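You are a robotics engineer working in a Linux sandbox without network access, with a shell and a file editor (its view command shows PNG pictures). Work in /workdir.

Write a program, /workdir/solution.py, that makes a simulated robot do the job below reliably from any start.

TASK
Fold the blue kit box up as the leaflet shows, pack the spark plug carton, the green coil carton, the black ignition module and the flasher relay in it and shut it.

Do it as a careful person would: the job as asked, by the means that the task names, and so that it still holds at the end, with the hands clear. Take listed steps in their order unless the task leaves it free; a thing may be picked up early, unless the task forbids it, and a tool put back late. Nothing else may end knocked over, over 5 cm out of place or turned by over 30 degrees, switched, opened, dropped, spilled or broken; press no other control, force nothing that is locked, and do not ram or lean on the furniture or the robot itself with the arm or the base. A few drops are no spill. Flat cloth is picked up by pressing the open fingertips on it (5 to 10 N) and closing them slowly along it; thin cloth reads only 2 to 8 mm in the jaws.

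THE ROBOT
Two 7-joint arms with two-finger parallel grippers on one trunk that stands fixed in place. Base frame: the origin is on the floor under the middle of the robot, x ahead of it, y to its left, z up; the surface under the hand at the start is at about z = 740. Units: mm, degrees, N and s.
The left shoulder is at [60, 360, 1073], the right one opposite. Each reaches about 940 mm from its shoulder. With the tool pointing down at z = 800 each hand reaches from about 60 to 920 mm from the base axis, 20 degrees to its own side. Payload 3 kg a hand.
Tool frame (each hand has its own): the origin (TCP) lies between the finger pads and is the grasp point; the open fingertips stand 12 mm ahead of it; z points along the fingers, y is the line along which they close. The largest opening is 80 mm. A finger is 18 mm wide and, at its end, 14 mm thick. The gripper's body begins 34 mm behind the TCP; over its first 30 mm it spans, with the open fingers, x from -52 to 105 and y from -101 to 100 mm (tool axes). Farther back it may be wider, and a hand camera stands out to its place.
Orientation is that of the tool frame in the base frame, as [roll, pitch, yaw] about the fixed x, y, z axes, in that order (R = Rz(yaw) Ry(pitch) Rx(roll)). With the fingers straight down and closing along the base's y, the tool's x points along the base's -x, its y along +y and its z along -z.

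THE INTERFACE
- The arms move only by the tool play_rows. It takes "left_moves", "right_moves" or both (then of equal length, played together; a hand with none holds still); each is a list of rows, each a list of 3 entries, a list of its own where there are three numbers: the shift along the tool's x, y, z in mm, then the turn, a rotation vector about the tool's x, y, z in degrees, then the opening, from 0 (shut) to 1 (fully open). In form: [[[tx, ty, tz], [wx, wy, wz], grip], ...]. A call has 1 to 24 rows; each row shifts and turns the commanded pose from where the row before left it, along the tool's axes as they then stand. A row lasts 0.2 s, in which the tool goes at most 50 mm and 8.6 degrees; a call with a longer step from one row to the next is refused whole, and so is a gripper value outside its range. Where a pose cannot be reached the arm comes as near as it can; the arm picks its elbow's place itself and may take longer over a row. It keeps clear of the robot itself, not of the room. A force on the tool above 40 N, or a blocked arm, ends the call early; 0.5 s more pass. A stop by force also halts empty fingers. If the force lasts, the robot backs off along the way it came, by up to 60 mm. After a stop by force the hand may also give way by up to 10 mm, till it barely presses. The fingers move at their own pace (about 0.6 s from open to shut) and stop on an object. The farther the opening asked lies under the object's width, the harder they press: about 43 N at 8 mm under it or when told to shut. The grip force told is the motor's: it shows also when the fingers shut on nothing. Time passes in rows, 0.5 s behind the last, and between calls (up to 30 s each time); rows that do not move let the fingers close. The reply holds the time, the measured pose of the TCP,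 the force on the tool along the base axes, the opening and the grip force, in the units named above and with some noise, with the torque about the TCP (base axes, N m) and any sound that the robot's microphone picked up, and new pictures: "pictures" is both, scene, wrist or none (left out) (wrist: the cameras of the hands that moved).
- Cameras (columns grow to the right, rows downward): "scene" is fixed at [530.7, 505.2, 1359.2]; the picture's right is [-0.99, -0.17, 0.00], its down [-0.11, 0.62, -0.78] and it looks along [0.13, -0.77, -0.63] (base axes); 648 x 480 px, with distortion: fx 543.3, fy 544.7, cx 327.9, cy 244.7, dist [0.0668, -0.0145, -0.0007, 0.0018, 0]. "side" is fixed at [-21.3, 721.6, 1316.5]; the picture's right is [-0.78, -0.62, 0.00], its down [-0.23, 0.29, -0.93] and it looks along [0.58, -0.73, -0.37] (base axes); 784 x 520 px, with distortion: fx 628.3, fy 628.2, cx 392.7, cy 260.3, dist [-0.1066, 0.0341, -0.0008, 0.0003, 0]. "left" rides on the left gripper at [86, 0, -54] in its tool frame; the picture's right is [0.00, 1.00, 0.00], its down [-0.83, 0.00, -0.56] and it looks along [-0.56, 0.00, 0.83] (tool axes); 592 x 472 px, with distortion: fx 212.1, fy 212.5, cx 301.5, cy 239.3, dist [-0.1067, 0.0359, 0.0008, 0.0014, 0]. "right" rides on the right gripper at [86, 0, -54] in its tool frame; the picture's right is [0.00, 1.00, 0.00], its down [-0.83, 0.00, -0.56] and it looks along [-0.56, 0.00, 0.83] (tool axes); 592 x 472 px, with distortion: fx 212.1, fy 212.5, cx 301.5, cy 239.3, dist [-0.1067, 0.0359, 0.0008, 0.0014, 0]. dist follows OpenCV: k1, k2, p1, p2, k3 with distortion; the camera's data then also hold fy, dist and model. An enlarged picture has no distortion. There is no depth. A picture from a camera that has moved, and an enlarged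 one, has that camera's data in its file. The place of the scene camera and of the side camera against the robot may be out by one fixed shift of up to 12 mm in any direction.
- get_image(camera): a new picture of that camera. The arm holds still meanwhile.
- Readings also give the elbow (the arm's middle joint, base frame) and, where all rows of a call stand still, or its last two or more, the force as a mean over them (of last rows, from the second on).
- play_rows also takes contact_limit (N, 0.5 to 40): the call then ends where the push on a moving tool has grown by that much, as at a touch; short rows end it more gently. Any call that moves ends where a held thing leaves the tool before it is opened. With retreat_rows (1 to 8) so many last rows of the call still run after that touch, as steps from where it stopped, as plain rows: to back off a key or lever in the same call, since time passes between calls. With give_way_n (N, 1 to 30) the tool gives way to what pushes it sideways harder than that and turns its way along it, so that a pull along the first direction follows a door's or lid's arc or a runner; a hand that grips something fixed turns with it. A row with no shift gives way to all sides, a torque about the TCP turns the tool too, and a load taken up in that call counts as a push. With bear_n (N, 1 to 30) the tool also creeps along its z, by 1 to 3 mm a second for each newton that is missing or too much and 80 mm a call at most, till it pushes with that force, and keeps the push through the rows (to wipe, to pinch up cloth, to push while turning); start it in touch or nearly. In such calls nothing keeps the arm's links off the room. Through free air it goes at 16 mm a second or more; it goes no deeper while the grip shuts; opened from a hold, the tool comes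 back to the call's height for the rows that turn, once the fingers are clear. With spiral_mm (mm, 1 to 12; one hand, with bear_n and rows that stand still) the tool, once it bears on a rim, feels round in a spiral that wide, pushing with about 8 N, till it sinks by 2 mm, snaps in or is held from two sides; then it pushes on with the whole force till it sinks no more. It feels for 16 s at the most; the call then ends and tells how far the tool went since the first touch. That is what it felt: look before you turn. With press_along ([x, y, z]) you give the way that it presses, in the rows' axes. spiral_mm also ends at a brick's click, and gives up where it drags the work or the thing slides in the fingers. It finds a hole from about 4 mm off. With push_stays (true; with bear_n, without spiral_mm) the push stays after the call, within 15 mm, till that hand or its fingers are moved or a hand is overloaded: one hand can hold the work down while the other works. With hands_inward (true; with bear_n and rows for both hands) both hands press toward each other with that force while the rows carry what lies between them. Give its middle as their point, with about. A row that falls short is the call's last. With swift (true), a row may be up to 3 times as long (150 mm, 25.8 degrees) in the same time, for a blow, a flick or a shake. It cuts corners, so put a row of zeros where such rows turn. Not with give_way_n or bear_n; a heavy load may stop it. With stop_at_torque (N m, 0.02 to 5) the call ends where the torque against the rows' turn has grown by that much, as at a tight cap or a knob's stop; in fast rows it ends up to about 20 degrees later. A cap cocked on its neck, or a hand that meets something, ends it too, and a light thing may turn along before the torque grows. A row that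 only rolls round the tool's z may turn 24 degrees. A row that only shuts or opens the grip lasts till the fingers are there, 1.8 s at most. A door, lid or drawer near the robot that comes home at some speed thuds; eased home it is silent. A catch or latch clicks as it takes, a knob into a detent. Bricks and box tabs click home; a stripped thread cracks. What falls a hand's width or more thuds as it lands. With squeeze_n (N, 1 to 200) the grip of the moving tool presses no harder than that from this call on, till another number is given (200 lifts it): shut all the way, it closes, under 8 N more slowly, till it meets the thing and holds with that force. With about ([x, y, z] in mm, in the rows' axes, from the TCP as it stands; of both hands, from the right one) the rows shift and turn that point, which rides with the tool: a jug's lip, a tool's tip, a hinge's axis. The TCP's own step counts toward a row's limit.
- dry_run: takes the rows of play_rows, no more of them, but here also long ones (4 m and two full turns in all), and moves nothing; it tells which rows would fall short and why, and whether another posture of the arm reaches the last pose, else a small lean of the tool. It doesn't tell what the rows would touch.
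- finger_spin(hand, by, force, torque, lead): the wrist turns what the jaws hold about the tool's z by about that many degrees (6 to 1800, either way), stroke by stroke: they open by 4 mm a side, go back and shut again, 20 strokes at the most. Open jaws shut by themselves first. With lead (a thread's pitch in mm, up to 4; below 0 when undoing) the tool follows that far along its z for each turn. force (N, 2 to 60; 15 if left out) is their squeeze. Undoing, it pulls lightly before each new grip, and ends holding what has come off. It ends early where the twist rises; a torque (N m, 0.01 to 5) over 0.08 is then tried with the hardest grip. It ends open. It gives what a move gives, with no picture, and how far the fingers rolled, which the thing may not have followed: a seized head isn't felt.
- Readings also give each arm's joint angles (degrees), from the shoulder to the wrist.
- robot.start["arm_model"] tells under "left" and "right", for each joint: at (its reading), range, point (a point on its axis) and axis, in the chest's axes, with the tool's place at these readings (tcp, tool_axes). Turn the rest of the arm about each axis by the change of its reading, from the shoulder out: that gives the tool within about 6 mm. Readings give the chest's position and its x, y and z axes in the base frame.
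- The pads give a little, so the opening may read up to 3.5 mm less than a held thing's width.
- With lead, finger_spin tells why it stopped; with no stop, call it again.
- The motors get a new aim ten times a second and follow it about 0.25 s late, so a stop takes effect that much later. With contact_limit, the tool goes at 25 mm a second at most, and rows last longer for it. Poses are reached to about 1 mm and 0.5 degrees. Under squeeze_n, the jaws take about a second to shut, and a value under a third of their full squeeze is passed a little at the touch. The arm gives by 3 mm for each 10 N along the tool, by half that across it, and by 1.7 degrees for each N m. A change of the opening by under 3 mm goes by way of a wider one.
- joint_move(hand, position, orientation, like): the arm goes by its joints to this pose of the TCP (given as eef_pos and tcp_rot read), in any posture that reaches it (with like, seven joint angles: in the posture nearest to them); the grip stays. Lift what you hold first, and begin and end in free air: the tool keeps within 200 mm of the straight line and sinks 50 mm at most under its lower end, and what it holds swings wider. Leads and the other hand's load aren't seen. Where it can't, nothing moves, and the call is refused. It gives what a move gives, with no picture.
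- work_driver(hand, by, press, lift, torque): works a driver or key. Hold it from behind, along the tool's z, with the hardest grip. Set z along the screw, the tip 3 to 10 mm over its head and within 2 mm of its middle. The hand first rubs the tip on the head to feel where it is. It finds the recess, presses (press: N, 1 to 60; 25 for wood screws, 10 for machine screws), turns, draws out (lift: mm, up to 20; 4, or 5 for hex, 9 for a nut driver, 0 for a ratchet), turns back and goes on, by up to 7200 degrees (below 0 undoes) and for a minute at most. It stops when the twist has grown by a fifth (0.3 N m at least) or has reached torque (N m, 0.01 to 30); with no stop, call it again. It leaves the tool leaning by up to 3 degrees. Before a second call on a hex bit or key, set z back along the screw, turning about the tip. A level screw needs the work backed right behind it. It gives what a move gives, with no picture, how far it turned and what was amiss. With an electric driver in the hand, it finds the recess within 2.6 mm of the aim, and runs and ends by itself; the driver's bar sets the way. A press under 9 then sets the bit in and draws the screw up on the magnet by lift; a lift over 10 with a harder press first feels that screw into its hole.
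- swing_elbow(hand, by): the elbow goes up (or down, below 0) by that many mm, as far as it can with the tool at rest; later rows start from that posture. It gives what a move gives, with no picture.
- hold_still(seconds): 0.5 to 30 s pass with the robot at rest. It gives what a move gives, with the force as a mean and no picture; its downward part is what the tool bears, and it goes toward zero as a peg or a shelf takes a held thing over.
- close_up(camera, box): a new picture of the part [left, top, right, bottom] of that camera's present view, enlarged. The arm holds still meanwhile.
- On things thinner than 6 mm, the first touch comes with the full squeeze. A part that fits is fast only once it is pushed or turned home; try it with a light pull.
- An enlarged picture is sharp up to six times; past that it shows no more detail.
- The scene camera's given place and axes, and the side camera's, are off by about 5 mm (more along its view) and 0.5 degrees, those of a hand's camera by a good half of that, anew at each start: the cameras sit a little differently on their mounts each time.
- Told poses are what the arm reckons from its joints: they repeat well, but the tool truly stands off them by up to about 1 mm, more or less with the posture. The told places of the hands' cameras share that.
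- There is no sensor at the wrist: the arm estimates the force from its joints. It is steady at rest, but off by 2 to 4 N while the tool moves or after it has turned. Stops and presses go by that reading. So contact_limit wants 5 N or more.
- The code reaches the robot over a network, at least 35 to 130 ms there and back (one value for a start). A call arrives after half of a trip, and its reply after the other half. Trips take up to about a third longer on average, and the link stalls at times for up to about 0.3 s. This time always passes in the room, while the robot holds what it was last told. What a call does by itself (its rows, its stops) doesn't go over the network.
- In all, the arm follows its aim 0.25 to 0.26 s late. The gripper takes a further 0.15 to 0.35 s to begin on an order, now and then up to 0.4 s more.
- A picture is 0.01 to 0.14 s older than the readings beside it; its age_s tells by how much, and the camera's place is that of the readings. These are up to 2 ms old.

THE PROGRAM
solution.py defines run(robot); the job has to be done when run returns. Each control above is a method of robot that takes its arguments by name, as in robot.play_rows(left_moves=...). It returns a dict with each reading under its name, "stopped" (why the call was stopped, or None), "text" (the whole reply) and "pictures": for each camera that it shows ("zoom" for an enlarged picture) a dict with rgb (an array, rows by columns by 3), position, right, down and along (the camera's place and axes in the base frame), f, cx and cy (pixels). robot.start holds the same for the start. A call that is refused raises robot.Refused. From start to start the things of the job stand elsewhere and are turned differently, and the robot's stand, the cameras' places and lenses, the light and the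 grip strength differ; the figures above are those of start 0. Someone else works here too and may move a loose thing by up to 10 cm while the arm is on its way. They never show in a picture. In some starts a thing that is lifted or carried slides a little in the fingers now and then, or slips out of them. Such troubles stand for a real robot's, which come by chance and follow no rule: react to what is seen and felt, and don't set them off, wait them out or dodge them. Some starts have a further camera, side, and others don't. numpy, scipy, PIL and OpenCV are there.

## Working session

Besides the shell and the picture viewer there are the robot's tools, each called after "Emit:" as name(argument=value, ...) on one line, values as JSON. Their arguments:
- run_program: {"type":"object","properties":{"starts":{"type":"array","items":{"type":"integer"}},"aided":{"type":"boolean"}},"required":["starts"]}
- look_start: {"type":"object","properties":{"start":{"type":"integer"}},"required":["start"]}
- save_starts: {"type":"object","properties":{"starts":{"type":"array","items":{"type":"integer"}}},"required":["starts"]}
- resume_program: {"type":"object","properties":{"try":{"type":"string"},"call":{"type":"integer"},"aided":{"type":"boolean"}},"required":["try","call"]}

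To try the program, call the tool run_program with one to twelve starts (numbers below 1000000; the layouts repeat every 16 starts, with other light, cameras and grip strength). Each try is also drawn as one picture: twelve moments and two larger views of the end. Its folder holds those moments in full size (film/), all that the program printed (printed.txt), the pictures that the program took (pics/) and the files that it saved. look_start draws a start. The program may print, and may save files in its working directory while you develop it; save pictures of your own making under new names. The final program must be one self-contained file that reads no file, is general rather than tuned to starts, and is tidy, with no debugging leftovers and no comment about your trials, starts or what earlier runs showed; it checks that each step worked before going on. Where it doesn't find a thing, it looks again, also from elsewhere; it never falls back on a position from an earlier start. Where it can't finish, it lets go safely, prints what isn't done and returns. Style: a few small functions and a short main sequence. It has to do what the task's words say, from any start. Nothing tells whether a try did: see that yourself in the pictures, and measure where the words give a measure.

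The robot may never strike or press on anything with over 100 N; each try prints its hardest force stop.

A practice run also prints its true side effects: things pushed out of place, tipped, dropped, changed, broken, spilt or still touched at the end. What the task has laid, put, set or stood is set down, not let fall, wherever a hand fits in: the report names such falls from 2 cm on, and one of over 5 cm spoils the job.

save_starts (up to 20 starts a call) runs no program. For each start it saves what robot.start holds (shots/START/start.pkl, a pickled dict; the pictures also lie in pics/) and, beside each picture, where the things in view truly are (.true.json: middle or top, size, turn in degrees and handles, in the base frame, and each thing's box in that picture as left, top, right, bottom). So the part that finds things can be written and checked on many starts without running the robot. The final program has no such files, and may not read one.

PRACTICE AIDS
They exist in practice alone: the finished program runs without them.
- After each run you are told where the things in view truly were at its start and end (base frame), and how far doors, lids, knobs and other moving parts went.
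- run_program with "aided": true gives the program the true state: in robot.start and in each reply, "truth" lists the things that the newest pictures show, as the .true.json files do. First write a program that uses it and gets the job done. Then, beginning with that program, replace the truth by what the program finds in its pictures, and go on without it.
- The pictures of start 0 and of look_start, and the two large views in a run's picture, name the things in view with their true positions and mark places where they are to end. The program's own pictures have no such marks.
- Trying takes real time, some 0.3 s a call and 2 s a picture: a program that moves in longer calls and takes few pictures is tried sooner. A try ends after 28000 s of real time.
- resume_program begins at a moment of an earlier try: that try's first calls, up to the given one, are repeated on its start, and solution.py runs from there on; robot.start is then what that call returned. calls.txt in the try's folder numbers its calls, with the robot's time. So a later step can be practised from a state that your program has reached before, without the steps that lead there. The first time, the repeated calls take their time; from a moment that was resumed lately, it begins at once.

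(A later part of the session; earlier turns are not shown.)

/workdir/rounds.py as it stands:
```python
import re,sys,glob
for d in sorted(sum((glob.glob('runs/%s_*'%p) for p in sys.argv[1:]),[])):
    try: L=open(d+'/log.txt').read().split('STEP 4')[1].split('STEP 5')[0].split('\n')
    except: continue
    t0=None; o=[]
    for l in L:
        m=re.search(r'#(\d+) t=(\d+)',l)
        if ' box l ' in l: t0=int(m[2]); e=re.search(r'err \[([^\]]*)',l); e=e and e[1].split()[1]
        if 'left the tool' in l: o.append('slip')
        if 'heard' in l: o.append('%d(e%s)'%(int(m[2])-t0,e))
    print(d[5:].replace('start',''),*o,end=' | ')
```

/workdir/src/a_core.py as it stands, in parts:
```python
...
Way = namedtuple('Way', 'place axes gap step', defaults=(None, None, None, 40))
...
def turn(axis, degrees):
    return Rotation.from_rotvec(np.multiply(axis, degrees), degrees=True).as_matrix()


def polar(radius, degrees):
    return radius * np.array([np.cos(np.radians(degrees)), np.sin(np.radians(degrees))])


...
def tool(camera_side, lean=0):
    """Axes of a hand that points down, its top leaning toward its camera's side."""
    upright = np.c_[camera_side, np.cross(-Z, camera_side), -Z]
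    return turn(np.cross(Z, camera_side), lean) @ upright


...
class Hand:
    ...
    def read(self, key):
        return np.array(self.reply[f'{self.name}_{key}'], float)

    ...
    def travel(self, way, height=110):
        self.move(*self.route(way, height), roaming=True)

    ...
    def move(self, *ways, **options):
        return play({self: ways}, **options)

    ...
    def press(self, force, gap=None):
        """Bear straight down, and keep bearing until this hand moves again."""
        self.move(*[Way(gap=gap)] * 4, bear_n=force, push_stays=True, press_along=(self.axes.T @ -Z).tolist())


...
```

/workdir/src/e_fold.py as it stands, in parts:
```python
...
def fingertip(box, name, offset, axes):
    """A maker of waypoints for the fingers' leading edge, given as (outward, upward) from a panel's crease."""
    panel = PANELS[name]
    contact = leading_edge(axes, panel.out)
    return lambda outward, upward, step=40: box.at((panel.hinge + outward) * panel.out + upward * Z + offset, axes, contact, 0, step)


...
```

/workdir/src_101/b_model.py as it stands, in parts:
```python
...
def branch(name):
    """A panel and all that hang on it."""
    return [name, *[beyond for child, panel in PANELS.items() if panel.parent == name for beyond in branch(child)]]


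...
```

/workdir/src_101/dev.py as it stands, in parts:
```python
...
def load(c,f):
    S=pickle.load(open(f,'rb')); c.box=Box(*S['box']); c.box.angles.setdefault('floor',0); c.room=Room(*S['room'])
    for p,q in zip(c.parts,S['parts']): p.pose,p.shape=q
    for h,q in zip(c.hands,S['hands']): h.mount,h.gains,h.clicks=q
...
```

Emit:
run_program(starts=[136,139,140,141,142,143,145,153], aided=true)

```text
start 136: the program ran to its end; ended at 1189 s after 783 calls; force stops 0; side effects: none; picture: runs/108_start136/film.png
truly, at the start (base frame, mm): blue kit box middle [692.0, -93.0, 741.0], turned 177.0 degrees; spark plug carton middle [876.0, -511.0, 752.0], turned -179.0 degrees; blue kit box inside top [692.0, -94.0, 742.0], turned 177.0 degrees; green coil carton middle [658.0, -501.0, 762.0], turned -29.0 degrees; black ignition module middle [590.0, 140.0, 751.0], turned 46.0 degrees; flasher relay middle [751.0, 150.0, 760.0], turned 35.0 degrees; blue kit box right lid wing middle [580.0, -289.0, 741.0], turned to 0.0 degrees (shut 90.0, open 0.0); blue kit box lid flap middle [678.0, -383.0, 741.0], turned to 0.0 degrees (shut 90.0, open 0.0); blue kit box lid middle [683.0, -290.0, 741.0], turned to 0.0 degrees (shut 90.0, open 0.0); blue kit box right back ear middle [576.0, -187.0, 741.0], turned to 0.0 degrees (shut 90.0, open 0.0); blue kit box back wall middle [687.0, -193.0, 741.0], turned to -0.0 degrees (shut 90.0, open 0.0); blue kit box right front ear middle [586.0, 14.0, 741.0], turned to -0.0 degrees (shut 90.0, open 0.0); blue kit box left lid wing middle [785.0, -299.0, 741.0], turned to 0.0 degrees (shut 90.0, open 0.0); blue kit box right side middle [581.0, -87.0, 741.0], turned to -0.0 degrees (shut 90.0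, open 0.0); blue kit box left back ear middle [799.0, -198.0, 741.0], turned to 0.0 degrees (shut 90.0, open 0.0); blue kit box wall top middle [699.0, 36.0, 741.0], turned to -0.0 degrees (shut 90.0, open 0.0)
truly, at the end (base frame, mm): blue kit box middle [596.0, -113.0, 741.0], turned 179.0 degrees; spark plug carton middle [586.0, -159.0, 754.0], turned 179.0 degrees; blue kit box inside top [596.0, -115.0, 742.0], turned 179.0 degrees; green coil carton middle [648.0, -111.0, 764.0], turned -92.0 degrees; black ignition module middle [593.0, -92.0, 753.0], turned -91.0 degrees; flasher relay middle [544.0, -95.0, 762.0], turned 63.0 degrees; blue kit box wall top middle [598.0, -41.0, 793.0], turned to 90.4 degrees (shut 90.0, open 0.0); blue kit box back wall middle [594.0, -189.0, 767.0], turned to 87.7 degrees (shut 90.0, open 0.0); blue kit box front wall middle [598.0, -39.0, 767.0], turned to 89.5 degrees (shut 90.0, open 0.0); blue kit box right back ear middle [536.0, -184.0, 767.0], turned to 89.5 degrees (shut 90.0, open 0.0); blue kit box left back ear middle [652.0, -187.0, 767.0], turned to 89.5 degrees (shut 90.0, open 0.0); blue kit box right front ear middle [541.0, -40.0, 767.0], turned to 89.6 degrees (shut 90.0, open 0.0); blue kit box inner wall middle [597.0, -44.0, 767.0], turned to 88.8 degrees (shut 90.0, open 0.0); blue kit box lid flap middle [597.0, -47.0, 770.0], turned to 87.3 degrees (shut 90.0, open 0.0); folded blue t-shirt middle [647.0, 451.0, 769.0], turned -89.0 degrees; blue kit box left front ear middle [654.0, -42.0, 767.0], turned to 89.6 degrees (shut 90.0, open 0.0)
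truly, parts that move: blue kit box right lid wing turns from 90 (shut) to 0 (open) degrees: 0 at the start, 0 to 153.7 on the way, 91.6 at the end; blue kit box lid flap turns from 90 (shut) to 0 (open) degrees: 0 at the start, 0 to 104.7 on the way, 87.3 at the end; blue kit box lid turns from 90 (shut) to 0 (open) degrees: 0 at the start, -0.1 to 92.5 on the way, 92.5 at the end; blue kit box right back ear turns from 90 (shut) to 0 (open) degrees: 0 at the start, -43.7 to 152 on the way, 89.5 at the end; blue kit box back wall turns from 90 (shut) to 0 (open) degrees: -0 at the start, -0.3 to 90.5 on the way, 87.7 at the end; blue kit box right front ear turns from 90 (shut) to 0 (open) degrees: -0 at the start, -43.8 to 154.6 on the way, 89.6 at the end; blue kit box left lid wing turns from 90 (shut) to 0 (open) degrees: 0 at the start, 0 to 152.1 on the way, 90.7 at the end; blue kit box right side turns from 90 (shut) to 0 (open) degrees: -0 at the start, -0 to 153.4 on the way, 89.8 at the end

start 139: the program ran to its end; ended at 1222 s after 794 calls; force stops 0; side effects: none; picture: runs/108_start139/film.png
truly, at the start (base frame, mm): blue kit box middle [695.0, -29.0, 741.0], turned 164.0 degrees; spark plug carton middle [678.0, -525.0, 752.0], turned -135.0 degrees; blue kit box inside top [695.0, -30.0, 742.0], turned 164.0 degrees; green coil carton middle [787.0, -440.0, 762.0], turned -99.0 degrees; black ignition module middle [547.0, 184.0, 751.0], turned 57.0 degrees; flasher relay middle [634.0, 169.0, 760.0], turned 13.0 degrees; blue kit box right lid wing middle [542.0, -195.0, 741.0], turned to 0.0 degrees (shut 90.0, open 0.0); blue kit box lid flap middle [617.0, -309.0, 741.0], turned to 0.0 degrees (shut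 90.0, open 0.0); blue kit box lid middle [642.0, -219.0, 741.0], turned to 0.0 degrees (shut 90.0, open 0.0); blue kit box right front ear middle [615.0, 99.0, 741.0], turned to -0.0 degrees (shut 90.0, open 0.0); blue kit box right side middle [588.0, 1.0, 741.0], turned to -0.0 degrees (shut 90.0, open 0.0); blue kit box right back ear middle [561.0, -95.0, 741.0], turned to 0.0 degrees (shut 90.0, open 0.0); blue kit box front wall middle [723.0, 68.0, 741.0], turned to -0.0 degrees (shut 90.0, open 0.0); blue kit box wall top middle [730.0, 95.0, 741.0], turned to -0.0 degrees (shut 90.0, open 0.0); blue kit box inner wall middle [738.0, 122.0, 741.0], turned to -0.0 degrees (shut 90.0, open 0.0); blue kit box back wall middle [668.0, -126.0, 741.0], turned to -0.0 degrees (shut 90.0, open 0.0)
truly, at the end (base frame, mm): blue kit box middle [599.0, -111.0, 741.0], turned 179.0 degrees; spark plug carton middle [591.0, -156.0, 754.0], turned 178.0 degrees; blue kit box inside top [599.0, -113.0, 742.0], turned 179.0 degrees; green coil carton middle [651.0, -109.0, 764.0], turned -92.0 degrees; black ignition module middle [597.0, -93.0, 753.0], turned -92.0 degrees; flasher relay middle [545.0, -91.0, 762.0], turned 67.0 degrees; blue kit box wall top middle [600.0, -39.0, 793.0], turned to 92.7 degrees (shut 90.0, open 0.0); blue kit box back wall middle [598.0, -187.0, 767.0], turned to 87.7 degrees (shut 90.0, open 0.0); blue kit box front wall middle [600.0, -37.0, 767.0], turned to 89.5 degrees (shut 90.0, open 0.0); blue kit box right front ear middle [543.0, -38.0, 767.0], turned to 89.6 degrees (shut 90.0, open 0.0); blue kit box lid flap middle [600.0, -45.0, 771.0], turned to 87.6 degrees (shut 90.0, open 0.0); blue kit box inner wall middle [600.0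, -42.0, 767.0], turned to 86.5 degrees (shut 90.0, open 0.0); blue kit box right back ear middle [539.0, -183.0, 767.0], turned to 89.5 degrees (shut 90.0, open 0.0); blue kit box left back ear middle [656.0, -185.0, 767.0], turned to 89.5 degrees (shut 90.0, open 0.0); blue kit box left front ear middle [657.0, -40.0, 767.0], turned to 89.6 degrees (shut 90.0, open 0.0); blue kit box lid middle [599.0, -117.0, 793.0], turned to 92.2 degrees (shut 90.0, open 0.0)
truly, parts that move: blue kit box right lid wing turns from 90 (shut) to 0 (open) degrees: 0 at the start, -0.2 to 151.1 on the way, 89.6 at the end; blue kit box lid flap turns from 90 (shut) to 0 (open) degrees: 0 at the start, 0 to 104.2 on the way, 87.6 at the end; blue kit box lid turns from 90 (shut) to 0 (open) degrees: 0 at the start, -0.6 to 92.2 on the way, 92.2 at the end; blue kit box right front ear turns from 90 (shut) to 0 (open) degrees: -0 at the start, -39 to 153.3 on the way, 89.6 at the end; blue kit box right side turns from 90 (shut) to 0 (open) degrees: -0 at the start, -0 to 152.4 on the way, 89.5 at the end; blue kit box right back ear turns from 90 (shut) to 0 (open) degrees: 0 at the start, -39 to 152.6 on the way, 89.5 at the end; blue kit box front wall turns from 90 (shut) to 0 (open) degrees: -0 at the start, -0 to 90.5 on the way, 89.5 at the end; blue kit box wall top turns from 90 (shut) to 0 (open) degrees: -0 at the start, -0.4 to 102.3 on the way, 92.7 at the end

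start 140: the program ran to its end; ended at 1188 s after 759 calls; force stops 0; side effects: none; picture: runs/108_start140/film.png
truly, at the start (base frame, mm): blue kit box middle [693.0, -53.0, 741.0], turned -177.0 degrees; spark plug carton middle [773.0, -409.0, 752.0], turned 55.0 degrees; blue kit box inside top [693.0, -54.0, 742.0], turned -177.0 degrees; green coil carton middle [681.0, -592.0, 762.0], turned -145.0 degrees; black ignition module middle [713.0, 221.0, 751.0], turned -13.0 degrees; flasher relay middle [553.0, 165.0, 760.0], turned 101.0 degrees; blue kit box right lid wing middle [600.0, -259.0, 741.0], turned to 0.0 degrees (shut 90.0, open 0.0); blue kit box lid flap middle [706.0, -343.0, 741.0], turned to 0.0 degrees (shut 90.0, open 0.0); blue kit box right back ear middle [586.0, -158.0, 741.0], turned to 0.0 degrees (shut 90.0, open 0.0); blue kit box right front ear middle [576.0, 43.0, 741.0], turned to -0.0 degrees (shut 90.0, open 0.0); blue kit box lid middle [702.0, -250.0, 741.0], turned to 0.0 degrees (shut 90.0, open 0.0); blue kit box inner wall middle [685.0, 104.0, 741.0], turned to -0.0 degrees (shut 90.0, open 0.0); blue kit box wall top middle [686.0, 76.0, 741.0], turned to -0.0 degrees (shut 90.0, open 0.0); blue kit box front wall middle [688.0, 48.0, 741.0], turned to -0.0 degrees (shut 90.0, open 0.0); blue kit box right side middle [581.0, -58.0, 741.0], turned to -0.0 degrees (shut 90.0, open 0.0); blue kit box back wall middle [697.0, -153.0, 741.0], turned to -0.0 degrees (shut 90.0, open 0.0)
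truly, at the end (base frame, mm): blue kit box middle [596.0, -117.0, 741.0], turned 180.0 degrees; spark plug carton middle [587.0, -162.0, 754.0], turned -1.0 degrees; blue kit box inside top [596.0, -118.0, 742.0], turned 180.0 degrees; green coil carton middle [646.0, -114.0, 764.0], turned -91.0 degrees; black ignition module middle [593.0, -96.0, 753.0], turned -90.0 degrees; flasher relay middle [542.0, -98.0, 762.0], turned 152.0 degrees; blue kit box wall top middle [597.0, -44.0, 793.0], turned to 91.4 degrees (shut 90.0, open 0.0); blue kit box back wall middle [596.0, -193.0, 767.0], turned to 87.7 degrees (shut 90.0, open 0.0); blue kit box right back ear middle [537.0, -189.0, 767.0], turned to 89.5 degrees (shut 90.0, open 0.0); blue kit box left back ear middle [654.0, -190.0, 767.0], turned to 89.5 degrees (shut 90.0, open 0.0); blue kit box front wall middle [597.0, -42.0, 767.0], turned to 89.5 degrees (shut 90.0, open 0.0); blue kit box inner wall middle [597.0, -47.0, 767.0], turned to 87.8 degrees (shut 90.0, open 0.0); blue kit box right front ear middle [540.0, -44.0, 767.0], turned to 89.6 degrees (shut 90.0, open 0.0); blue kit box lid flap middle [597.0, -51.0, 770.0], turned to 87.2 degrees (shut 90.0, open 0.0); blue kit box left front ear middle [654.0, -45.0, 767.0], turned to 89.6 degrees (shut 90.0, open 0.0); blue kit box lid middle [596.0, -122.0, 793.0], turned to 92.6 degrees (shut 90.0, open 0.0)
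truly, parts that move: blue kit box right lid wing turns from 90 (shut) to 0 (open) degrees: 0 at the start, 0 to 152.5 on the way, 90.3 at the end; blue kit box lid flap turns from 90 (shut) to 0 (open) degrees: 0 at the start, 0 to 106.5 on the way, 87.2 at the end; blue kit box right back ear turns from 90 (shut) to 0 (open) degrees: 0 at the start, -38.8 to 153 on the way, 89.5 at the end; blue kit box right front ear turns from 90 (shut) to 0 (open) degrees: -0 at the start, -38.8 to 153.7 on the way, 89.6 at the end; blue kit box lid turns from 90 (shut) to 0 (open) degrees: 0 at the start, -0.3 to 92.6 on the way, 92.6 at the end; blue kit box inner wall turns from 90 (shut) to 0 (open) degrees: -0 at the start, -0 to 110.1 on the way, 87.8 at the end; blue kit box wall top turns from 90 (shut) to 0 (open) degrees: -0 at the start, -0.4 to 102.6 on the way, 91.4 at the end; blue kit box front wall turns from 90 (shut) to 0 (open) degrees: -0 at the start, -0 to 90.5 on the way, 89.5 at the end

start 141: the program ran to its end; ended at 1245 s after 776 calls; force stops 0; side effects: none; picture: runs/108_start141/film.png
truly, at the start (base frame, mm): blue kit box middle [675.0, -188.0, 741.0], turned -179.0 degrees; spark plug carton middle [626.0, -479.0, 754.0], turned 3.0 degrees; blue kit box inside top [675.0, -189.0, 742.0], turned -179.0 degrees; green coil carton middle [759.0, -534.0, 762.0], turned -13.0 degrees; black ignition module middle [643.0, 178.0, 751.0], turned -38.0 degrees; flasher relay middle [784.0, 125.0, 760.0], turned -126.0 degrees; blue kit box right back ear middle [565.0, -289.0, 741.0], turned to 0.0 degrees (shut 90.0, open 0.0); blue kit box right lid wing middle [575.0, -391.0, 741.0], turned to 0.0 degrees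 (shut 90.0, open 0.0); blue kit box right side middle [563.0, -189.0, 741.0], turned to 0.0 degrees (shut 90.0, open 0.0); blue kit box inner wall middle [673.0, -31.0, 741.0], turned to -0.0 degrees (shut 90.0, open 0.0); blue kit box lid middle [678.0, -386.0, 741.0], turned to -0.0 degrees (shut 90.0, open 0.0); blue kit box wall top middle [673.0, -59.0, 741.0], turned to -0.0 degrees (shut 90.0, open 0.0); blue kit box back wall middle [677.0, -289.0, 741.0], turned to 0.0 degrees (shut 90.0, open 0.0); blue kit box right front ear middle [562.0, -88.0, 741.0], turned to 0.0 degrees (shut 90.0, open 0.0); blue kit box front wall middle [674.0, -87.0, 741.0], turned to -0.0 degrees (shut 90.0, open 0.0); blue kit box lid flap middle [679.0, -478.0, 741.0], turned to -0.0 degrees (shut 90.0, open 0.0)
truly, at the end (base frame, mm): blue kit box middle [595.0, -110.0, 741.0], turned 180.0 degrees; spark plug carton middle [587.0, -155.0, 754.0], turned 0.0 degrees; blue kit box inside top [595.0, -111.0, 742.0], turned 180.0 degrees; green coil carton middle [649.0, -106.0, 764.0], turned 90.0 degrees; black ignition module middle [595.0, -88.0, 753.0], turned -90.0 degrees; flasher relay middle [542.0, -91.0, 762.0], turned -101.0 degrees; blue kit box wall top middle [596.0, -38.0, 793.0], turned to 91.9 degrees (shut 90.0, open 0.0); blue kit box front wall middle [596.0, -35.0, 767.0], turned to 89.5 degrees (shut 90.0, open 0.0); blue kit box back wall middle [595.0, -186.0, 767.0], turned to 87.8 degrees (shut 90.0, open 0.0); blue kit box inner wall middle [596.0, -40.0, 767.0], turned to 87.3 degrees (shut 90.0, open 0.0); blue kit box right front ear middle [539.0, -37.0, 767.0], turned to 89.6 degrees (shut 90.0, open 0.0); blue kit box lid flap middle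 [596.0, -44.0, 768.0], turned to 86.5 degrees (shut 90.0, open 0.0); blue kit box right back ear middle [537.0, -182.0, 767.0], turned to 89.5 degrees (shut 90.0, open 0.0); blue kit box left front ear middle [652.0, -38.0, 766.0], turned to 89.6 degrees (shut 90.0, open 0.0); blue kit box left back ear middle [653.0, -183.0, 766.0], turned to 89.5 degrees (shut 90.0, open 0.0); blue kit box lid middle [595.0, -116.0, 792.0], turned to 93.4 degrees (shut 90.0, open 0.0)
truly, parts that move: blue kit box right back ear turns from 90 (shut) to 0 (open) degrees: 0 at the start, -46.9 to 152 on the way, 89.5 at the end; blue kit box right lid wing turns from 90 (shut) to 0 (open) degrees: 0 at the start, 0 to 153.8 on the way, 91.6 at the end; blue kit box right side turns from 90 (shut) to 0 (open) degrees: 0 at the start, -0.1 to 154.2 on the way, 89.9 at the end; blue kit box inner wall turns from 90 (shut) to 0 (open) degrees: -0 at the start, -0 to 108.6 on the way, 87.3 at the end; blue kit box lid turns from 90 (shut) to 0 (open) degrees: -0 at the start, -0.4 to 93.4 on the way, 93.4 at the end; blue kit box wall top turns from 90 (shut) to 0 (open) degrees: -0 at the start, -0.4 to 102.8 on the way, 91.9 at the end; blue kit box back wall turns from 90 (shut) to 0 (open) degrees: 0 at the start, -2.4 to 90.5 on the way, 87.8 at the end; blue kit box right front ear turns from 90 (shut) to 0 (open) degrees: 0 at the start, -47 to 154.4 on the way, 89.6 at the end

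start 142: the program ran to its end; ended at 1208 s after 786 calls; force stops 1, the hardest at 40 N; side effects: none; picture: runs/108_start142/film.png
truly, at the start (base frame, mm): blue kit box middle [697.0, -172.0, 741.0], turned -169.0 degrees; spark plug carton middle [553.0, -625.0, 752.0], turned 82.0 degrees; blue kit box inside top [697.0, -173.0, 742.0], turned -169.0 degrees; green coil carton middle [656.0, -557.0, 762.0], turned 24.0 degrees; black ignition module middle [686.0, 118.0, 751.0], turned -149.0 degrees; flasher relay middle [606.0, 99.0, 760.0], turned -37.0 degrees; blue kit box right lid wing middle [635.0, -389.0, 741.0], turned to 0.0 degrees (shut 90.0, open 0.0); blue kit box right back ear middle [606.0, -291.0, 741.0], turned to 0.0 degrees (shut 90.0, open 0.0); blue kit box right side middle [587.0, -193.0, 741.0], turned to -0.0 degrees (shut 90.0, open 0.0); blue kit box lid middle [735.0, -366.0, 741.0], turned to 0.0 degrees (shut 90.0, open 0.0); blue kit box back wall middle [716.0, -270.0, 741.0], turned to -0.0 degrees (shut 90.0, open 0.0); blue kit box lid flap middle [753.0, -457.0, 741.0], turned to 0.0 degrees (shut 90.0, open 0.0); folded blue t-shirt middle [647.0, 451.0, 769.0], turned -89.0 degrees; blue kit box right front ear middle [567.0, -94.0, 741.0], turned to -0.0 degrees (shut 90.0, open 0.0); folded blue t-shirt middle [655.0, 442.0, 749.0], turned -91.0 degrees; blue kit box left lid wing middle [836.0, -349.0, 741.0], turned to 0.0 degrees (shut 90.0, open 0.0)
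truly, at the end (base frame, mm): blue kit box middle [599.0, -119.0, 741.0], turned 179.0 degrees; spark plug carton middle [590.0, -165.0, 754.0], turned 180.0 degrees; blue kit box inside top [599.0, -120.0, 742.0], turned 179.0 degrees; green coil carton middle [650.0, -116.0, 764.0], turned -1.0 degrees; black ignition module middle [598.0, -101.0, 753.0], turned 90.0 degrees; flasher relay middle [545.0, -100.0, 762.0], turned 33.0 degrees; blue kit box wall top middle [600.0, -47.0, 793.0], turned to 90.6 degrees (shut 90.0, open 0.0); blue kit box back wall middle [598.0, -195.0, 767.0], turned to 87.7 degrees (shut 90.0, open 0.0); blue kit box right back ear middle [540.0, -191.0, 767.0], turned to 89.5 degrees (shut 90.0, open 0.0); blue kit box left back ear middle [657.0, -193.0, 767.0], turned to 89.5 degrees (shut 90.0, open 0.0); blue kit box front wall middle [600.0, -44.0, 767.0], turned to 89.5 degrees (shut 90.0, open 0.0); folded blue t-shirt middle [647.0, 451.0, 769.0], turned -89.0 degrees; blue kit box right front ear middle [543.0, -46.0, 767.0], turned to 89.6 degrees (shut 90.0, open 0.0); blue kit box inner wall middle [600.0, -50.0, 767.0], turned to 88.6 degrees (shut 90.0, open 0.0); blue kit box lid flap middle [600.0, -53.0, 770.0], turned to 87.2 degrees (shut 90.0, open 0.0); blue kit box left front ear middle [657.0, -48.0, 767.0], turned to 89.6 degrees (shut 90.0, open 0.0)
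truly, parts that move: blue kit box right lid wing turns from 90 (shut) to 0 (open) degrees: 0 at the start, -1.2 to 152.7 on the way, 90.8 at the end; blue kit box right back ear turns from 90 (shut) to 0 (open) degrees: 0 at the start, -47.5 to 150.8 on the way, 89.5 at the end; blue kit box right side turns from 90 (shut) to 0 (open) degrees: -0 at the start, -2.2 to 154.3 on the way, 89.3 at the end; blue kit box lid turns from 90 (shut) to 0 (open) degrees: 0 at the start, -0.4 to 92.7 on the way, 92.7 at the end; blue kit box back wall turns from 90 (shut) to 0 (open) degrees: -0 at the start, -0.7 to 90.5 on the way, 87.7 at the end; blue kit box lid flap turns from 90 (shut) to 0 (open) degrees: 0 at the start, 0 to 103.5 on the way, 87.2 at the end; blue kit box right front ear turns from 90 (shut) to 0 (open) degrees: -0 at the start, -47.6 to 153.9 on the way, 89.6 at the end; blue kit box left lid wing turns from 90 (shut) to 0 (open) degrees: 0 at the start, 0 to 151.9 on the way, 90.4 at the end

start 143: the program ran to its end; ended at 1226 s after 791 calls; force stops 2, the hardest at 40 N; side effects: none; picture: runs/108_start143/film.png
truly, at the start (base frame, mm): blue kit box middle [672.0, -60.0, 741.0], turned 172.0 degrees; spark plug carton middle [647.0, -560.0, 752.0], turned 175.0 degrees; blue kit box inside top [672.0, -61.0, 742.0], turned 172.0 degrees; green coil carton middle [631.0, -442.0, 762.0], turned 40.0 degrees; black ignition module middle [586.0, 175.0, 751.0], turned -83.0 degrees; flasher relay middle [683.0, 185.0, 760.0], turned -2.0 degrees; blue kit box inner wall middle [693.0, 95.0, 741.0], turned to -0.0 degrees (shut 90.0, open 0.0); blue kit box right lid wing middle [543.0, -246.0, 741.0],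 turned to 0.0 degrees (shut 90.0, open 0.0); blue kit box wall top middle [689.0, 68.0, 741.0], turned to -0.0 degrees (shut 90.0, open 0.0); blue kit box right front ear middle [575.0, 55.0, 741.0], turned to -0.0 degrees (shut 90.0, open 0.0); blue kit box front wall middle [685.0, 40.0, 741.0], turned to -0.0 degrees (shut 90.0, open 0.0); blue kit box right back ear middle [548.0, -145.0, 741.0], turned to 0.0 degrees (shut 90.0, open 0.0); blue kit box lid flap middle [633.0, -348.0, 741.0], turned to 0.0 degrees (shut 90.0, open 0.0); blue kit box lid middle [646.0, -256.0, 741.0], turned to 0.0 degrees (shut 90.0, open 0.0); blue kit box right side middle [561.0, -45.0, 741.0], turned to -0.0 degrees (shut 90.0, open 0.0); blue kit box left front ear middle [796.0, 25.0, 741.0], turned to -0.0 degrees (shut 90.0, open 0.0)
truly, at the end (base frame, mm): blue kit box middle [602.0, -112.0, 741.0], turned 178.0 degrees; spark plug carton middle [592.0, -156.0, 754.0], turned 179.0 degrees; blue kit box inside top [602.0, -113.0, 742.0], turned 178.0 degrees; green coil carton middle [655.0, -109.0, 764.0], turned -1.0 degrees; black ignition module middle [600.0, -91.0, 753.0], turned -91.0 degrees; flasher relay middle [550.0, -91.0, 762.0], turned 34.0 degrees; blue kit box wall top middle [604.0, -40.0, 793.0], turned to 91.5 degrees (shut 90.0, open 0.0); blue kit box back wall middle [600.0, -188.0, 767.0], turned to 87.7 degrees (shut 90.0, open 0.0); blue kit box front wall middle [604.0, -37.0, 767.0], turned to 89.5 degrees (shut 90.0, open 0.0); blue kit box right back ear middle [542.0, -183.0, 767.0], turned to 89.5 degrees (shut 90.0, open 0.0); blue kit box right front ear middle [547.0, -38.0, 767.0], turned to 89.6 degrees (shut 90.0, open 0.0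); blue kit box inner wall middle [604.0, -43.0, 767.0], turned to 87.7 degrees (shut 90.0, open 0.0); blue kit box lid flap middle [604.0, -46.0, 769.0], turned to 86.9 degrees (shut 90.0, open 0.0); blue kit box left back ear middle [659.0, -186.0, 767.0], turned to 89.5 degrees (shut 90.0, open 0.0); blue kit box left front ear middle [661.0, -42.0, 767.0], turned to 89.6 degrees (shut 90.0, open 0.0); blue kit box lid middle [602.0, -118.0, 792.0], turned to 92.9 degrees (shut 90.0, open 0.0)
truly, parts that move: blue kit box inner wall turns from 90 (shut) to 0 (open) degrees: -0 at the start, -0 to 107.2 on the way, 87.7 at the end; blue kit box right lid wing turns from 90 (shut) to 0 (open) degrees: 0 at the start, -0.4 to 152.8 on the way, 90.7 at the end; blue kit box wall top turns from 90 (shut) to 0 (open) degrees: -0 at the start, -0.5 to 102.6 on the way, 91.5 at the end; blue kit box right front ear turns from 90 (shut) to 0 (open) degrees: -0 at the start, -44.8 to 153.9 on the way, 89.6 at the end; blue kit box front wall turns from 90 (shut) to 0 (open) degrees: -0 at the start, -0 to 90.5 on the way, 89.5 at the end; blue kit box right back ear turns from 90 (shut) to 0 (open) degrees: 0 at the start, -44.7 to 152.9 on the way, 89.5 at the end; blue kit box lid flap turns from 90 (shut) to 0 (open) degrees: 0 at the start, 0 to 105.1 on the way, 86.9 at the end; blue kit box lid turns from 90 (shut) to 0 (open) degrees: 0 at the start, -0.7 to 92.9 on the way, 92.9 at the end

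start 145: the program ran to its end; ended at 1207 s after 785 calls; force stops 0; side effects: none; picture: runs/108_start145/film.png
truly, at the start (base frame, mm): blue kit box middle [649.0, -156.0, 741.0], turned -179.0 degrees; spark plug carton middle [729.0, -533.0, 752.0], turned 65.0 degrees; blue kit box inside top [649.0, -157.0, 742.0], turned -179.0 degrees; green coil carton middle [733.0, -635.0, 762.0], turned -160.0 degrees; black ignition module middle [587.0, 85.0, 751.0], turned 155.0 degrees; flasher relay middle [665.0, 97.0, 760.0], turned -6.0 degrees; blue kit box inner wall middle [646.0, 1.0, 741.0], turned to -0.0 degrees (shut 90.0, open 0.0); blue kit box wall top middle [646.0, -27.0, 741.0], turned to -0.0 degrees (shut 90.0, open 0.0); blue kit box front wall middle [647.0, -55.0, 741.0], turned to -0.0 degrees (shut 90.0, open 0.0); blue kit box right front ear middle [535.0, -56.0, 741.0], turned to -0.0 degrees (shut 90.0, open 0.0); blue kit box left front ear middle [759.0, -53.0, 741.0], turned to -0.0 degrees (shut 90.0, open 0.0); blue kit box right side middle [536.0, -158.0, 741.0], turned to -0.0 degrees (shut 90.0, open 0.0); blue kit box right lid wing middle [549.0, -359.0, 741.0], turned to 0.0 degrees (shut 90.0, open 0.0); blue kit box left side middle [761.0, -154.0, 741.0], turned to -0.0 degrees (shut 90.0, open 0.0); blue kit box lid flap middle [653.0, -446.0, 741.0], turned to 0.0 degrees (shut 90.0, open 0.0); blue kit box lid middle [652.0, -354.0, 741.0], turned to 0.0 degrees (shut 90.0, open 0.0)
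truly, at the end (base frame, mm): blue kit box middle [599.0, -117.0, 741.0], turned 179.0 degrees; spark plug carton middle [592.0, -163.0, 754.0], turned -2.0 degrees; blue kit box inside top [599.0, -118.0, 742.0], turned 179.0 degrees; green coil carton middle [652.0, -116.0, 764.0], turned -92.0 degrees; black ignition module middle [597.0, -99.0, 753.0], turned 88.0 degrees; flasher relay middle [543.0, -99.0, 762.0], turned 59.0 degrees; blue kit box wall top middle [600.0, -44.0, 793.0], turned to 92.1 degrees (shut 90.0, open 0.0); blue kit box back wall middle [598.0, -193.0, 767.0], turned to 87.7 degrees (shut 90.0, open 0.0); blue kit box right back ear middle [539.0, -188.0, 767.0], turned to 89.5 degrees (shut 90.0, open 0.0); blue kit box left back ear middle [656.0, -190.0, 767.0], turned to 89.5 degrees (shut 90.0, open 0.0); blue kit box front wall middle [600.0, -42.0, 767.0], turned to 89.5 degrees (shut 90.0, open 0.0); blue kit box right front ear middle [543.0, -44.0, 767.0], turned to 89.6 degrees (shut 90.0, open 0.0); blue kit box inner wall middle [600.0, -47.0, 767.0], turned to 87.1 degrees (shut 90.0, open 0.0); blue kit box lid flap middle [600.0, -51.0, 769.0], turned to 87.0 degrees (shut 90.0, open 0.0); folded blue t-shirt middle [647.0, 451.0, 769.0], turned -89.0 degrees; blue kit box left front ear middle [657.0, -45.0, 767.0], turned to 89.6 degrees (shut 90.0, open 0.0)
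truly, parts that move: blue kit box inner wall turns from 90 (shut) to 0 (open) degrees: -0 at the start, -0 to 105.8 on the way, 87.1 at the end; blue kit box wall top turns from 90 (shut) to 0 (open) degrees: -0 at the start, -0.5 to 102.5 on the way, 92.1 at the end; blue kit box front wall turns from 90 (shut) to 0 (open) degrees: -0 at the start, -0 to 90.5 on the way, 89.5 at the end; blue kit box right front ear turns from 90 (shut) to 0 (open) degrees: -0 at the start, -44.5 to 153.8 on the way, 89.6 at the end; blue kit box left front ear turns from 90 (shut) to 0 (open) degrees: -0 at the start, -38.8 to 153.5 on the way, 89.6 at the end; blue kit box right side turns from 90 (shut) to 0 (open) degrees: -0 at the start, -0 to 153.6 on the way, 89.4 at the end; blue kit box right lid wing turns from 90 (shut) to 0 (open) degrees: 0 at the start, -0.7 to 152.5 on the way, 90.9 at the end; blue kit box left side turns from 90 (shut) to 0 (open) degrees: -0 at the start, -0 to 152.3 on the way, 89.4 at the end

start 153: the program ran to its end; ended at 1608 s after 1006 calls; force stops 0; side effects: none; picture: runs/108_start153/film.png
truly, at the start (base frame, mm): blue kit box middle [667.0, -218.0, 741.0], turned -6.0 degrees; spark plug carton middle [727.0, -511.0, 752.0], turned -112.0 degrees; blue kit box inside top [667.0, -217.0, 742.0], turned -6.0 degrees; green coil carton middle [570.0, -546.0, 762.0], turned -95.0 degrees; black ignition module middle [673.0, 182.0, 751.0], turned -128.0 degrees; flasher relay middle [547.0, 131.0, 760.0], turned -85.0 degrees; blue kit box left lid wing middle [584.0, -8.0, 741.0], turned to 0.0 degrees (shut 90.0, open 0.0); blue kit box left front ear middle [546.0, -308.0, 741.0], turned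 to -0.0 degrees (shut 90.0, open 0.0); blue kit box left back ear middle [566.0, -108.0, 741.0], turned to 0.0 degrees (shut 90.0, open 0.0); blue kit box inner wall middle [652.0, -375.0, 741.0], turned to -0.0 degrees (shut 90.0, open 0.0); blue kit box wall top middle [654.0, -347.0, 741.0], turned to -0.0 degrees (shut 90.0, open 0.0); blue kit box lid flap middle [695.0, 71.0, 741.0], turned to 0.0 degrees (shut 90.0, open 0.0); blue kit box lid middle [686.0, -22.0, 741.0], turned to 0.0 degrees (shut 90.0, open 0.0); blue kit box front wall middle [657.0, -319.0, 741.0], turned to -0.0 degrees (shut 90.0, open 0.0); blue kit box back wall middle [677.0, -118.0, 741.0], turned to -0.0 degrees (shut 90.0, open 0.0); blue kit box left side middle [555.0, -207.0, 741.0], turned to -0.0 degrees (shut 90.0, open 0.0)
truly, at the end (base frame, mm): blue kit box middle [605.0, -114.0, 741.0], turned 176.0 degrees; spark plug carton middle [595.0, -160.0, 754.0], turned -5.0 degrees; blue kit box inside top [605.0, -115.0, 742.0], turned 176.0 degrees; green coil carton middle [660.0, -115.0, 764.0], turned -4.0 degrees; black ignition module middle [606.0, -98.0, 753.0], turned 85.0 degrees; flasher relay middle [556.0, -93.0, 762.0], turned -17.0 degrees; blue kit box wall top middle [611.0, -42.0, 793.0], turned to 91.4 degrees (shut 90.0, open 0.0); blue kit box back wall middle [599.0, -190.0, 767.0], turned to 87.7 degrees (shut 90.0, open 0.0); blue kit box right front ear middle [554.0, -38.0, 767.0], turned to 89.6 degrees (shut 90.0, open 0.0); blue kit box left back ear middle [658.0, -191.0, 767.0], turned to 89.5 degrees (shut 90.0, open 0.0); blue kit box front wall middle [611.0, -40.0, 767.0], turned to 89.5 degrees (shut 90.0, open 0.0); blue kit box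 right back ear middle [541.0, -182.0, 767.0], turned to 89.5 degrees (shut 90.0, open 0.0); blue kit box inner wall middle [610.0, -45.0, 767.0], turned to 87.8 degrees (shut 90.0, open 0.0); blue kit box lid flap middle [610.0, -48.0, 770.0], turned to 87.2 degrees (shut 90.0, open 0.0); blue kit box left front ear middle [667.0, -46.0, 767.0], turned to 89.6 degrees (shut 90.0, open 0.0); blue kit box lid middle [605.0, -120.0, 793.0], turned to 92.6 degrees (shut 90.0, open 0.0)
truly, parts that move: blue kit box left lid wing turns from 90 (shut) to 0 (open) degrees: 0 at the start, 0 to 152.7 on the way, 91 at the end; blue kit box left front ear turns from 90 (shut) to 0 (open) degrees: -0 at the start, -44.4 to 153.6 on the way, 89.6 at the end; blue kit box left back ear turns from 90 (shut) to 0 (open) degrees: 0 at the start, -44.4 to 152.1 on the way, 89.5 at the end; blue kit box inner wall turns from 90 (shut) to 0 (open) degrees: -0 at the start, -0.9 to 107.2 on the way, 87.8 at the end; blue kit box wall top turns from 90 (shut) to 0 (open) degrees: -0 at the start, -0.4 to 102.6 on the way, 91.4 at the end; blue kit box lid flap turns from 90 (shut) to 0 (open) degrees: 0 at the start, 0 to 106.7 on the way, 87.2 at the end; blue kit box lid turns from 90 (shut) to 0 (open) degrees: 0 at the start, -0.9 to 92.6 on the way, 92.6 at the end; blue kit box front wall turns from 90 (shut) to 0 (open) degrees: -0 at the start, -0 to 90.5 on the way, 89.5 at the end
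```

```bash
cd /workdir; ./ls_ 108; python3 rounds.py 108
```

```text
== 108_start136 0:#0 1:#85 2:#160 3:#231 4:#287 5:#374 6:#420 7:#489 8:#524 9:#707 END #765 t=1166 real 1367 clicks 2 picks 7
BW=87 lid=93/92 flap=64/87 NWG=94/92 FWG=92 
== 108_start139 0:#0 1:#154 2:#228 3:#296 4:#353 5:#439 6:#484 7:#553 8:#587 9:#719 END #777 t=1201 real 1361 clicks 2 picks 8
BW=88 lid=92/92 flap=64/88 NWG=91/90 FWG=92 
== 108_start140 0:#0 1:#85 2:#158 3:#237 4:#297 5:#382 6:#427 7:#495 8:#529 9:#685 END #742 t=1168 real 1403 clicks 2 picks 7
BW=89 lid=93/93 flap=62/87 NWG=92/90 FWG=92 
== 108_start141 0:#0 1:#131 2:#204 3:#258 4:#316 5:#402 6:#446 7:#518 8:#568 9:#701 END #759 t=1224 real 1384 clicks 2 picks 7
BW=88 lid=93/93 flap=63/86 NWG=94/92 FWG=92 
== 108_start142 0:#0 1:#100 2:#172 3:#251 4:#311 5:#395 6:#440 7:#537 8:#568 9:#705 END #769 t=1188 real 1390 clicks 2 picks 6
  TROUBLE #498  right hand):  40 N [fold_wings_and_flap, fold_until, fold_up, prise]
BW=87 lid=93/93 flap=63/87 NWG=92/91 FWG=91 
== 108_start143 0:#0 1:#84 2:#157 3:#226 4:#282 5:#384 6:#430 7:#528 8:#563 9:#715 END #773 t=1204 real 1376 clicks 2 picks 6
  TROUBLE #283  right hand):  40 N [survey, withdraw, play]
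  TROUBLE #488  right hand):  40 N [fold_wings_and_flap, fold_until, fold_up, prise]
BW=87 lid=93/93 flap=64/87 NWG=92/91 FWG=92 
== 108_start145 0:#0 1:#109 2:#181 3:#259 4:#320 5:#404 6:#450 7:#520 8:#555 9:#710 END #768 t=1186 real 1397 clicks 2 picks 8
BW=87 lid=93/93 flap=64/87 NWG=93/91 FWG=92 
== 108_start153 0:#0 1:#79 2:#152 3:#226 4:#285 5:#612 6:#658 7:#729 8:#764 9:#928 END #989 t=1585 real 1831 clicks 2 picks 7
  TROUBLE #54 the spark plug carton is not properly in the jaws [slide_blank, clear_table, relocate, g]
  TROUBLE #338 the front wall does not stand [fold_front, fold_until]
  TROUBLE #394 the front wall does not stand [fold_front, fold_until]
  TROUBLE #452 the front wall does not stand [fold_front, fold_until]
  TROUBLE #509 the front wall does not stand [fold_front, fold_until]
BW=88 lid=92/93 flap=65/87 NWG=93/91 FWG=92 
108_136 46(e0.4) | 108_139 54(e2.2) | 108_140 48(e1.4) | 108_141 slip 50(e0.2) | 108_142 44(e1.1) | 108_143 65(e2.2) | 108_145 46(e0.8) | 108_153 47(e1.) | 
```

```bash
cd /workdir && cp -r src src_ok108; ./lf 108_start153 'STEP 4' 32 150 | sed 's/NBE.*//'; grep -B3 TROUBLE runs/108_start14[23]/log.txt -h | sed -E 's/ +/ /g; s/ NS=.*//' | cut -c1-330; grep mount runs/108_start153/log.txt
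```

```text
STEP 4 fold_front #285 t=453 real 535
 #298 t=468 box lr [589.7 -113.7 181.2] err [-1.3 -0.7 0.2] 
 #312 t=488 box l [591.3 -113.8 180. ] err [-0.7 -0.8 0. ] 
 #325 t=512 box l [591.5 -112.3 180. ] err [-1.5 1.7 -0. ] IW=5/-1 
 #338 t=537 box l [592.8 -113. 179.8] err [-1.2 1. -0.2] IW=8/-0 
 TROUBLE #338 the front wall does not stand [('fold_front', 1093), ('fold_until', 1020)]
 #354 t=558 box lr [592.7 -114.1 180.5] err [-0.3 -0.1 0.5] IW=8/-0 
 #368 t=579 box l [593.1 -111.9 179.7] err [-0.9 2.1 -0.3] IW=10/-0 
 #381 t=603 box l [593.8 -113.4 179.5] err [-1.2 0.6 -0.5] IW=10/-1 
 #394 t=629 box l [594.6 -115.3 179.4] err [-0.4 -0.3 -0.6] IW=5/-1 
 TROUBLE #394 the front wall does not stand [('fold_front', 1093), ('fold_until', 1020)]
 #409 t=647 box lr [594.4 -114.8 180.3] err [-0.6 0.2 0.3] IW=5/-1 
 #425 t=668 box l [594.7 -114.6 179.3] err [-0.3 0.4 -0.7] IW=8/-1 
 #429 t=677 None [] l [610.3 72.6 754.2] F[0.1 12.1 5.8] w0.0
 #438 t=692 box l [595.6 -113.9 179.1] err [-1.4 2.1 -0.9] IW=10/-1 
 #452 t=718 box l [596.4 -116.5 179. ] err [-0.6 -0.5 -0. ] IW=5/-1 
 TROUBLE #452 the front wall does not stand [('fold_front', 1093), ('fold_until', 1020)]
 #468 t=739 box lr [595.8 -116. 179.9] err [-0.2 0. -0.1] IW=5/-1 
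 #483 t=760 box l [596.2 -115.6 179. ] err [-0.8 0.4 0. ] IW=8/-1 
 #487 t=770 None [] l [612.1 71.6 753.8] F[-2.9 11.7 5.5] w0.0
 #496 t=785 box l [597.1 -115.2 178.9] err [-0.9 1.8 -0.1] IW=10/-1 
 #509 t=809 box l [597.8 -117.9 178.6] err [-1.2 -0.9 -0.4] IW=6/-1 
 TROUBLE #509 the front wall does not stand [('fold_front', 1093), ('fold_until', 1020)]
 #525 t=828 box lr [597.4 -117.5 179.5] err [-0.6 -0.5 0.5] IW=6/-1 
 #540 t=849 box l [598.4 -117.1 178.6] err [-0.6 -0.1 -0.4] IW=8/-1 
 #553 t=875 box l [599.3 -116.4 178.4] err [-0.7 1.6 -0.6] IW=10/-0 
 #567 t=899 box l [599.5 -117. 178.1] err [-1.5 1. -0.9] FW=16/18 IW=10/0 
 #593 t=946 None ['heard: click, click'] l [621. -49.7 759.5] F[-5.2 1.3 20.9] w10.1
 #612 t=970 box l [600.4 -121.4 178. ] err [-0.6 -2.4 -0. ] IW=38/88 
STEP 5 fold_back_ears #612 t=970 real 1096
 #622 t=982 box lr [603.2 -119.1 178.1] err [2.2 -0.1 0.1] 
 #632 t=995 box l [600.2 -121.1 178. ] err [-0.8 -2.1 -0. ] 
 #491 t=774 box r [ 597. -115.3 179.5] err [1. 0.7 0.5] FW=90 WT=90 IW=90/89
 #494 t=777 box r [ 597.1 -115.5 179.4] err [1.1 0.5 0.4] FW=90 WT=90 IW=90/89
 #498 t=783 stopped in row 9 (right hand): the force on the to ['stopped in row 9 (right hand): the force on the tool passed its limit at 40 N (the readings are from after the stop); the commanded pose is now the me'] r [ 553.6 -441.2 753.5] F[ 1.6 -5.5 1.5] w0.0
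 TROUBLE #498 stopped in row 9 (right hand): the force on the tool passed its limit at 40 N (the readings are from after the stop); the commanded pose is now the me [('fold_wings_and_flap', 1127), ('fold_until', 1018), ('fold_up', 968), ('prise', 957)]
--
 #282 t=424 box l [ 593.7 -109.5 179.1] err [0.7 2.5 0.1]
STEP 4 fold_front #282 t=424 real 514
 #283 t=426 stopped in row 2 (right hand): the force on the to ['stopped in row 2 (right hand): the force on the tool passed its limit at 40 N (the readings are from after the stop); the commanded pose is now the me'] l [594. -45.8 861.8] F[-4.8 -1.7 -0.8] w80.0 r [ 592.4 -285.7 756.6] F[-1.5 -0.7 -0.7] w80.0
 TROUBLE #283 stopped in row 2 (right hand): the force on the tool passed its limit at 40 N (the readings are from after the stop); the commanded pose is now the me [('survey', 641), ('withdraw', 633), ('play', 201)]
--
 #481 t=768 box r [ 598.5 -113.4 178.7] err [ 0.5 -0.4 -0.3] FW=90 WT=90 IW=90/88
 #484 t=770 box r [ 598.8 -113.6 178.7] err [ 0.8 -0.6 -0.3] FW=90 WT=90 IW=90/88
 #488 t=777 stopped in row 9 (right hand): the force on the to ['stopped in row 9 (right hand): the force on the tool passed its limit at 40 N (the readings are from after the stop); the commanded pose is now the me'] r [ 552.6 -439.6 753.4] F[-1.1 -2.3 0.1] w8.4
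 TROUBLE #488 stopped in row 9 (right hand): the force on the tool passed its limit at 40 N (the readings are from after the stop); the commanded pose is now the me [('fold_wings_and_flap', 1127), ('fold_until', 1018), ('fold_up', 968), ('prise', 957)]
  mount left [1.47, -0.25, -1.03, 0.04, -0.04, 0.4] [ 601.6 -224.7  353.6] [603.0, -224.0, 741.0] -6.0
  mount right [2.35, -0.7, 0.55, -0.37, -0.31, 0.36] [ 603.2 -224.1  353.7] [603.0, -224.0, 741.0] -6.0
```

```bash
cd /workdir && cat > x3.py <<'F'
def exp(c):
    load(c,'/workdir/runs/108_start153/state4.pkl'); box,hand=c.box,c.left; L=108.5
    g=globals(); P=print; g['print']=lambda *a:0
    box.pose=tp(c,('left',)); R={}
    V={'cur':(tool(-Y,-12),tool(-Y,8)),'-12':(tool(-Y,-12),)*2,'yaw':(turn(Z,25)@tool(-Y,-12),)*2,'X-20':(tool(X,-20),)*2,'X+10':(tool(X,10),)*2}
    for k in range(5):
      for v,ov in product(V,(3,5.5,8)):
        low,tip=[fingertip(box,'front wall',-12*X,a) for a in V[v]]; r=R.setdefault((v,ov),[])
        hand.travel(low(L+7,30),30)
        try:
            hand.move(low(L+7,20),low(L+6,4,8),low(L+6,-1.5,2),low(L-ov,-1.5,2.5),Way(),squeeze_n=200); F=hand.read('ft_force')
            hand.move(*[tip(*polar(L-ov,a),4) for a in (4,7)])
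            tp(c,('left',)); a=sum(SPY.T[n]['now'] for n in ('front wall','wall top','inner wall'))
            r.append('%s%.0f:%.0f,%.0f'%('' if a>5 else 'X',a,F[1],F[2]))
            hand.move(tip(L+7,14,12))
        except Trouble as e:
            r.append('STOP'); hand.move(tip(L+7,12,12))
            with suppress(Trouble): c.right.press(25)
        box.pose=tp(c,('left',))
      P(k,box.pose,[SPY.T[n]['now'] for n in branch('front wall')])
    for k,r in R.items(): P(k,*r)
F
./mx x3.py
```

```text
(no output)
```

Emit:
resume_program(try="108_start153", call=312, aided=true)

```text
start 153: the program ran to its end; ended at 1065 s after 465 calls; force stops 5, the hardest at 40 N; side effects: kit box is still touched; kit box lid is still touched; picture: runs/109_start153/film.png
truly, at the start (base frame, mm): blue kit box middle [667.0, -218.0, 741.0], turned -6.0 degrees; spark plug carton middle [727.0, -511.0, 752.0], turned -112.0 degrees; blue kit box inside top [667.0, -217.0, 742.0], turned -6.0 degrees; green coil carton middle [570.0, -546.0, 762.0], turned -95.0 degrees; black ignition module middle [673.0, 182.0, 751.0], turned -128.0 degrees; flasher relay middle [547.0, 131.0, 760.0], turned -85.0 degrees; blue kit box left lid wing middle [584.0, -8.0, 741.0], turned to 0.0 degrees (shut 90.0, open 0.0); blue kit box left front ear middle [546.0, -308.0, 741.0], turned to -0.0 degrees (shut 90.0, open 0.0); blue kit box left back ear middle [566.0, -108.0, 741.0], turned to 0.0 degrees (shut 90.0, open 0.0); blue kit box inner wall middle [652.0, -375.0, 741.0], turned to -0.0 degrees (shut 90.0, open 0.0); blue kit box wall top middle [654.0, -347.0, 741.0], turned to -0.0 degrees (shut 90.0, open 0.0); blue kit box lid flap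 middle [695.0, 71.0, 741.0], turned to 0.0 degrees (shut 90.0, open 0.0); blue kit box lid middle [686.0, -22.0, 741.0], turned to 0.0 degrees (shut 90.0, open 0.0); blue kit box front wall middle [657.0, -319.0, 741.0], turned to -0.0 degrees (shut 90.0, open 0.0); blue kit box back wall middle [677.0, -118.0, 741.0], turned to -0.0 degrees (shut 90.0, open 0.0); blue kit box left side middle [555.0, -207.0, 741.0], turned to -0.0 degrees (shut 90.0, open 0.0)
truly, at the end (base frame, mm): blue kit box middle [605.0, -123.0, 741.0], turned 177.0 degrees; spark plug carton middle [697.0, -594.0, 752.0], turned -113.0 degrees; blue kit box inside top [605.0, -125.0, 742.0], turned 177.0 degrees; green coil carton middle [570.0, -546.0, 762.0], turned -95.0 degrees; black ignition module middle [673.0, 182.0, 751.0], turned -128.0 degrees; flasher relay middle [545.0, 190.0, 760.0], turned -47.0 degrees; blue kit box right back ear middle [504.0, -216.0, 767.0], turned to -21.1 degrees (shut 90.0, open 0.0); blue kit box back wall middle [599.0, -224.0, 741.0], turned to 0.1 degrees (shut 90.0, open 0.0); blue kit box inner wall middle [614.0, 33.0, 742.0], turned to 1.0 degrees (shut 90.0, open 0.0); blue kit box wall top middle [612.0, 5.0, 741.0], turned to 0.9 degrees (shut 90.0, open 0.0); blue kit box lid middle [594.0, -321.0, 741.0], turned to 0.0 degrees (shut 90.0, open 0.0); blue kit box right lid wing middle [491.0, -319.0, 741.0], turned to 0.5 degrees (shut 90.0, open 0.0); blue kit box front wall middle [611.0, -23.0, 741.0], turned to 0.0 degrees (shut 90.0, open 0.0); blue kit box right side middle [519.0, -119.0, 767.0], turned to 89.7 degrees (shut 90.0, open 0.0); blue kit box left front ear middle [666.0, -53.0, 766.0], turned to 87.5 degrees (shut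 90.0, open 0.0); blue kit box left back ear middle [695.0, -227.0, 767.0], turned to -21.9 degrees (shut 90.0, open 0.0)
truly, parts that move: blue kit box left lid wing turns from 90 (shut) to 0 (open) degrees: 0 at the start, 0 to 0.3 on the way, 0.3 at the end; blue kit box left front ear turns from 90 (shut) to 0 (open) degrees: -0 at the start, -44.4 to 153.6 on the way, 87.5 at the end; blue kit box left back ear turns from 90 (shut) to 0 (open) degrees: 0 at the start, -44.4 to 0.3 on the way, -21.9 at the end; blue kit box inner wall turns from 90 (shut) to 0 (open) degrees: -0 at the start, -0 to 8.3 on the way, 1 at the end; blue kit box wall top turns from 90 (shut) to 0 (open) degrees: -0 at the start, -0.4 to 8.3 on the way, 0.9 at the end; blue kit box lid flap turns from 90 (shut) to 0 (open) degrees: 0 at the start, 0 to 0.1 on the way, 0.1 at the end; blue kit box lid turns from 90 (shut) to 0 (open) degrees: 0 at the start, 0 to 0.8 on the way, 0 at the end; blue kit box front wall turns from 90 (shut) to 0 (open) degrees: -0 at the start, -0.1 to 5.1 on the way, 0 at the end
```

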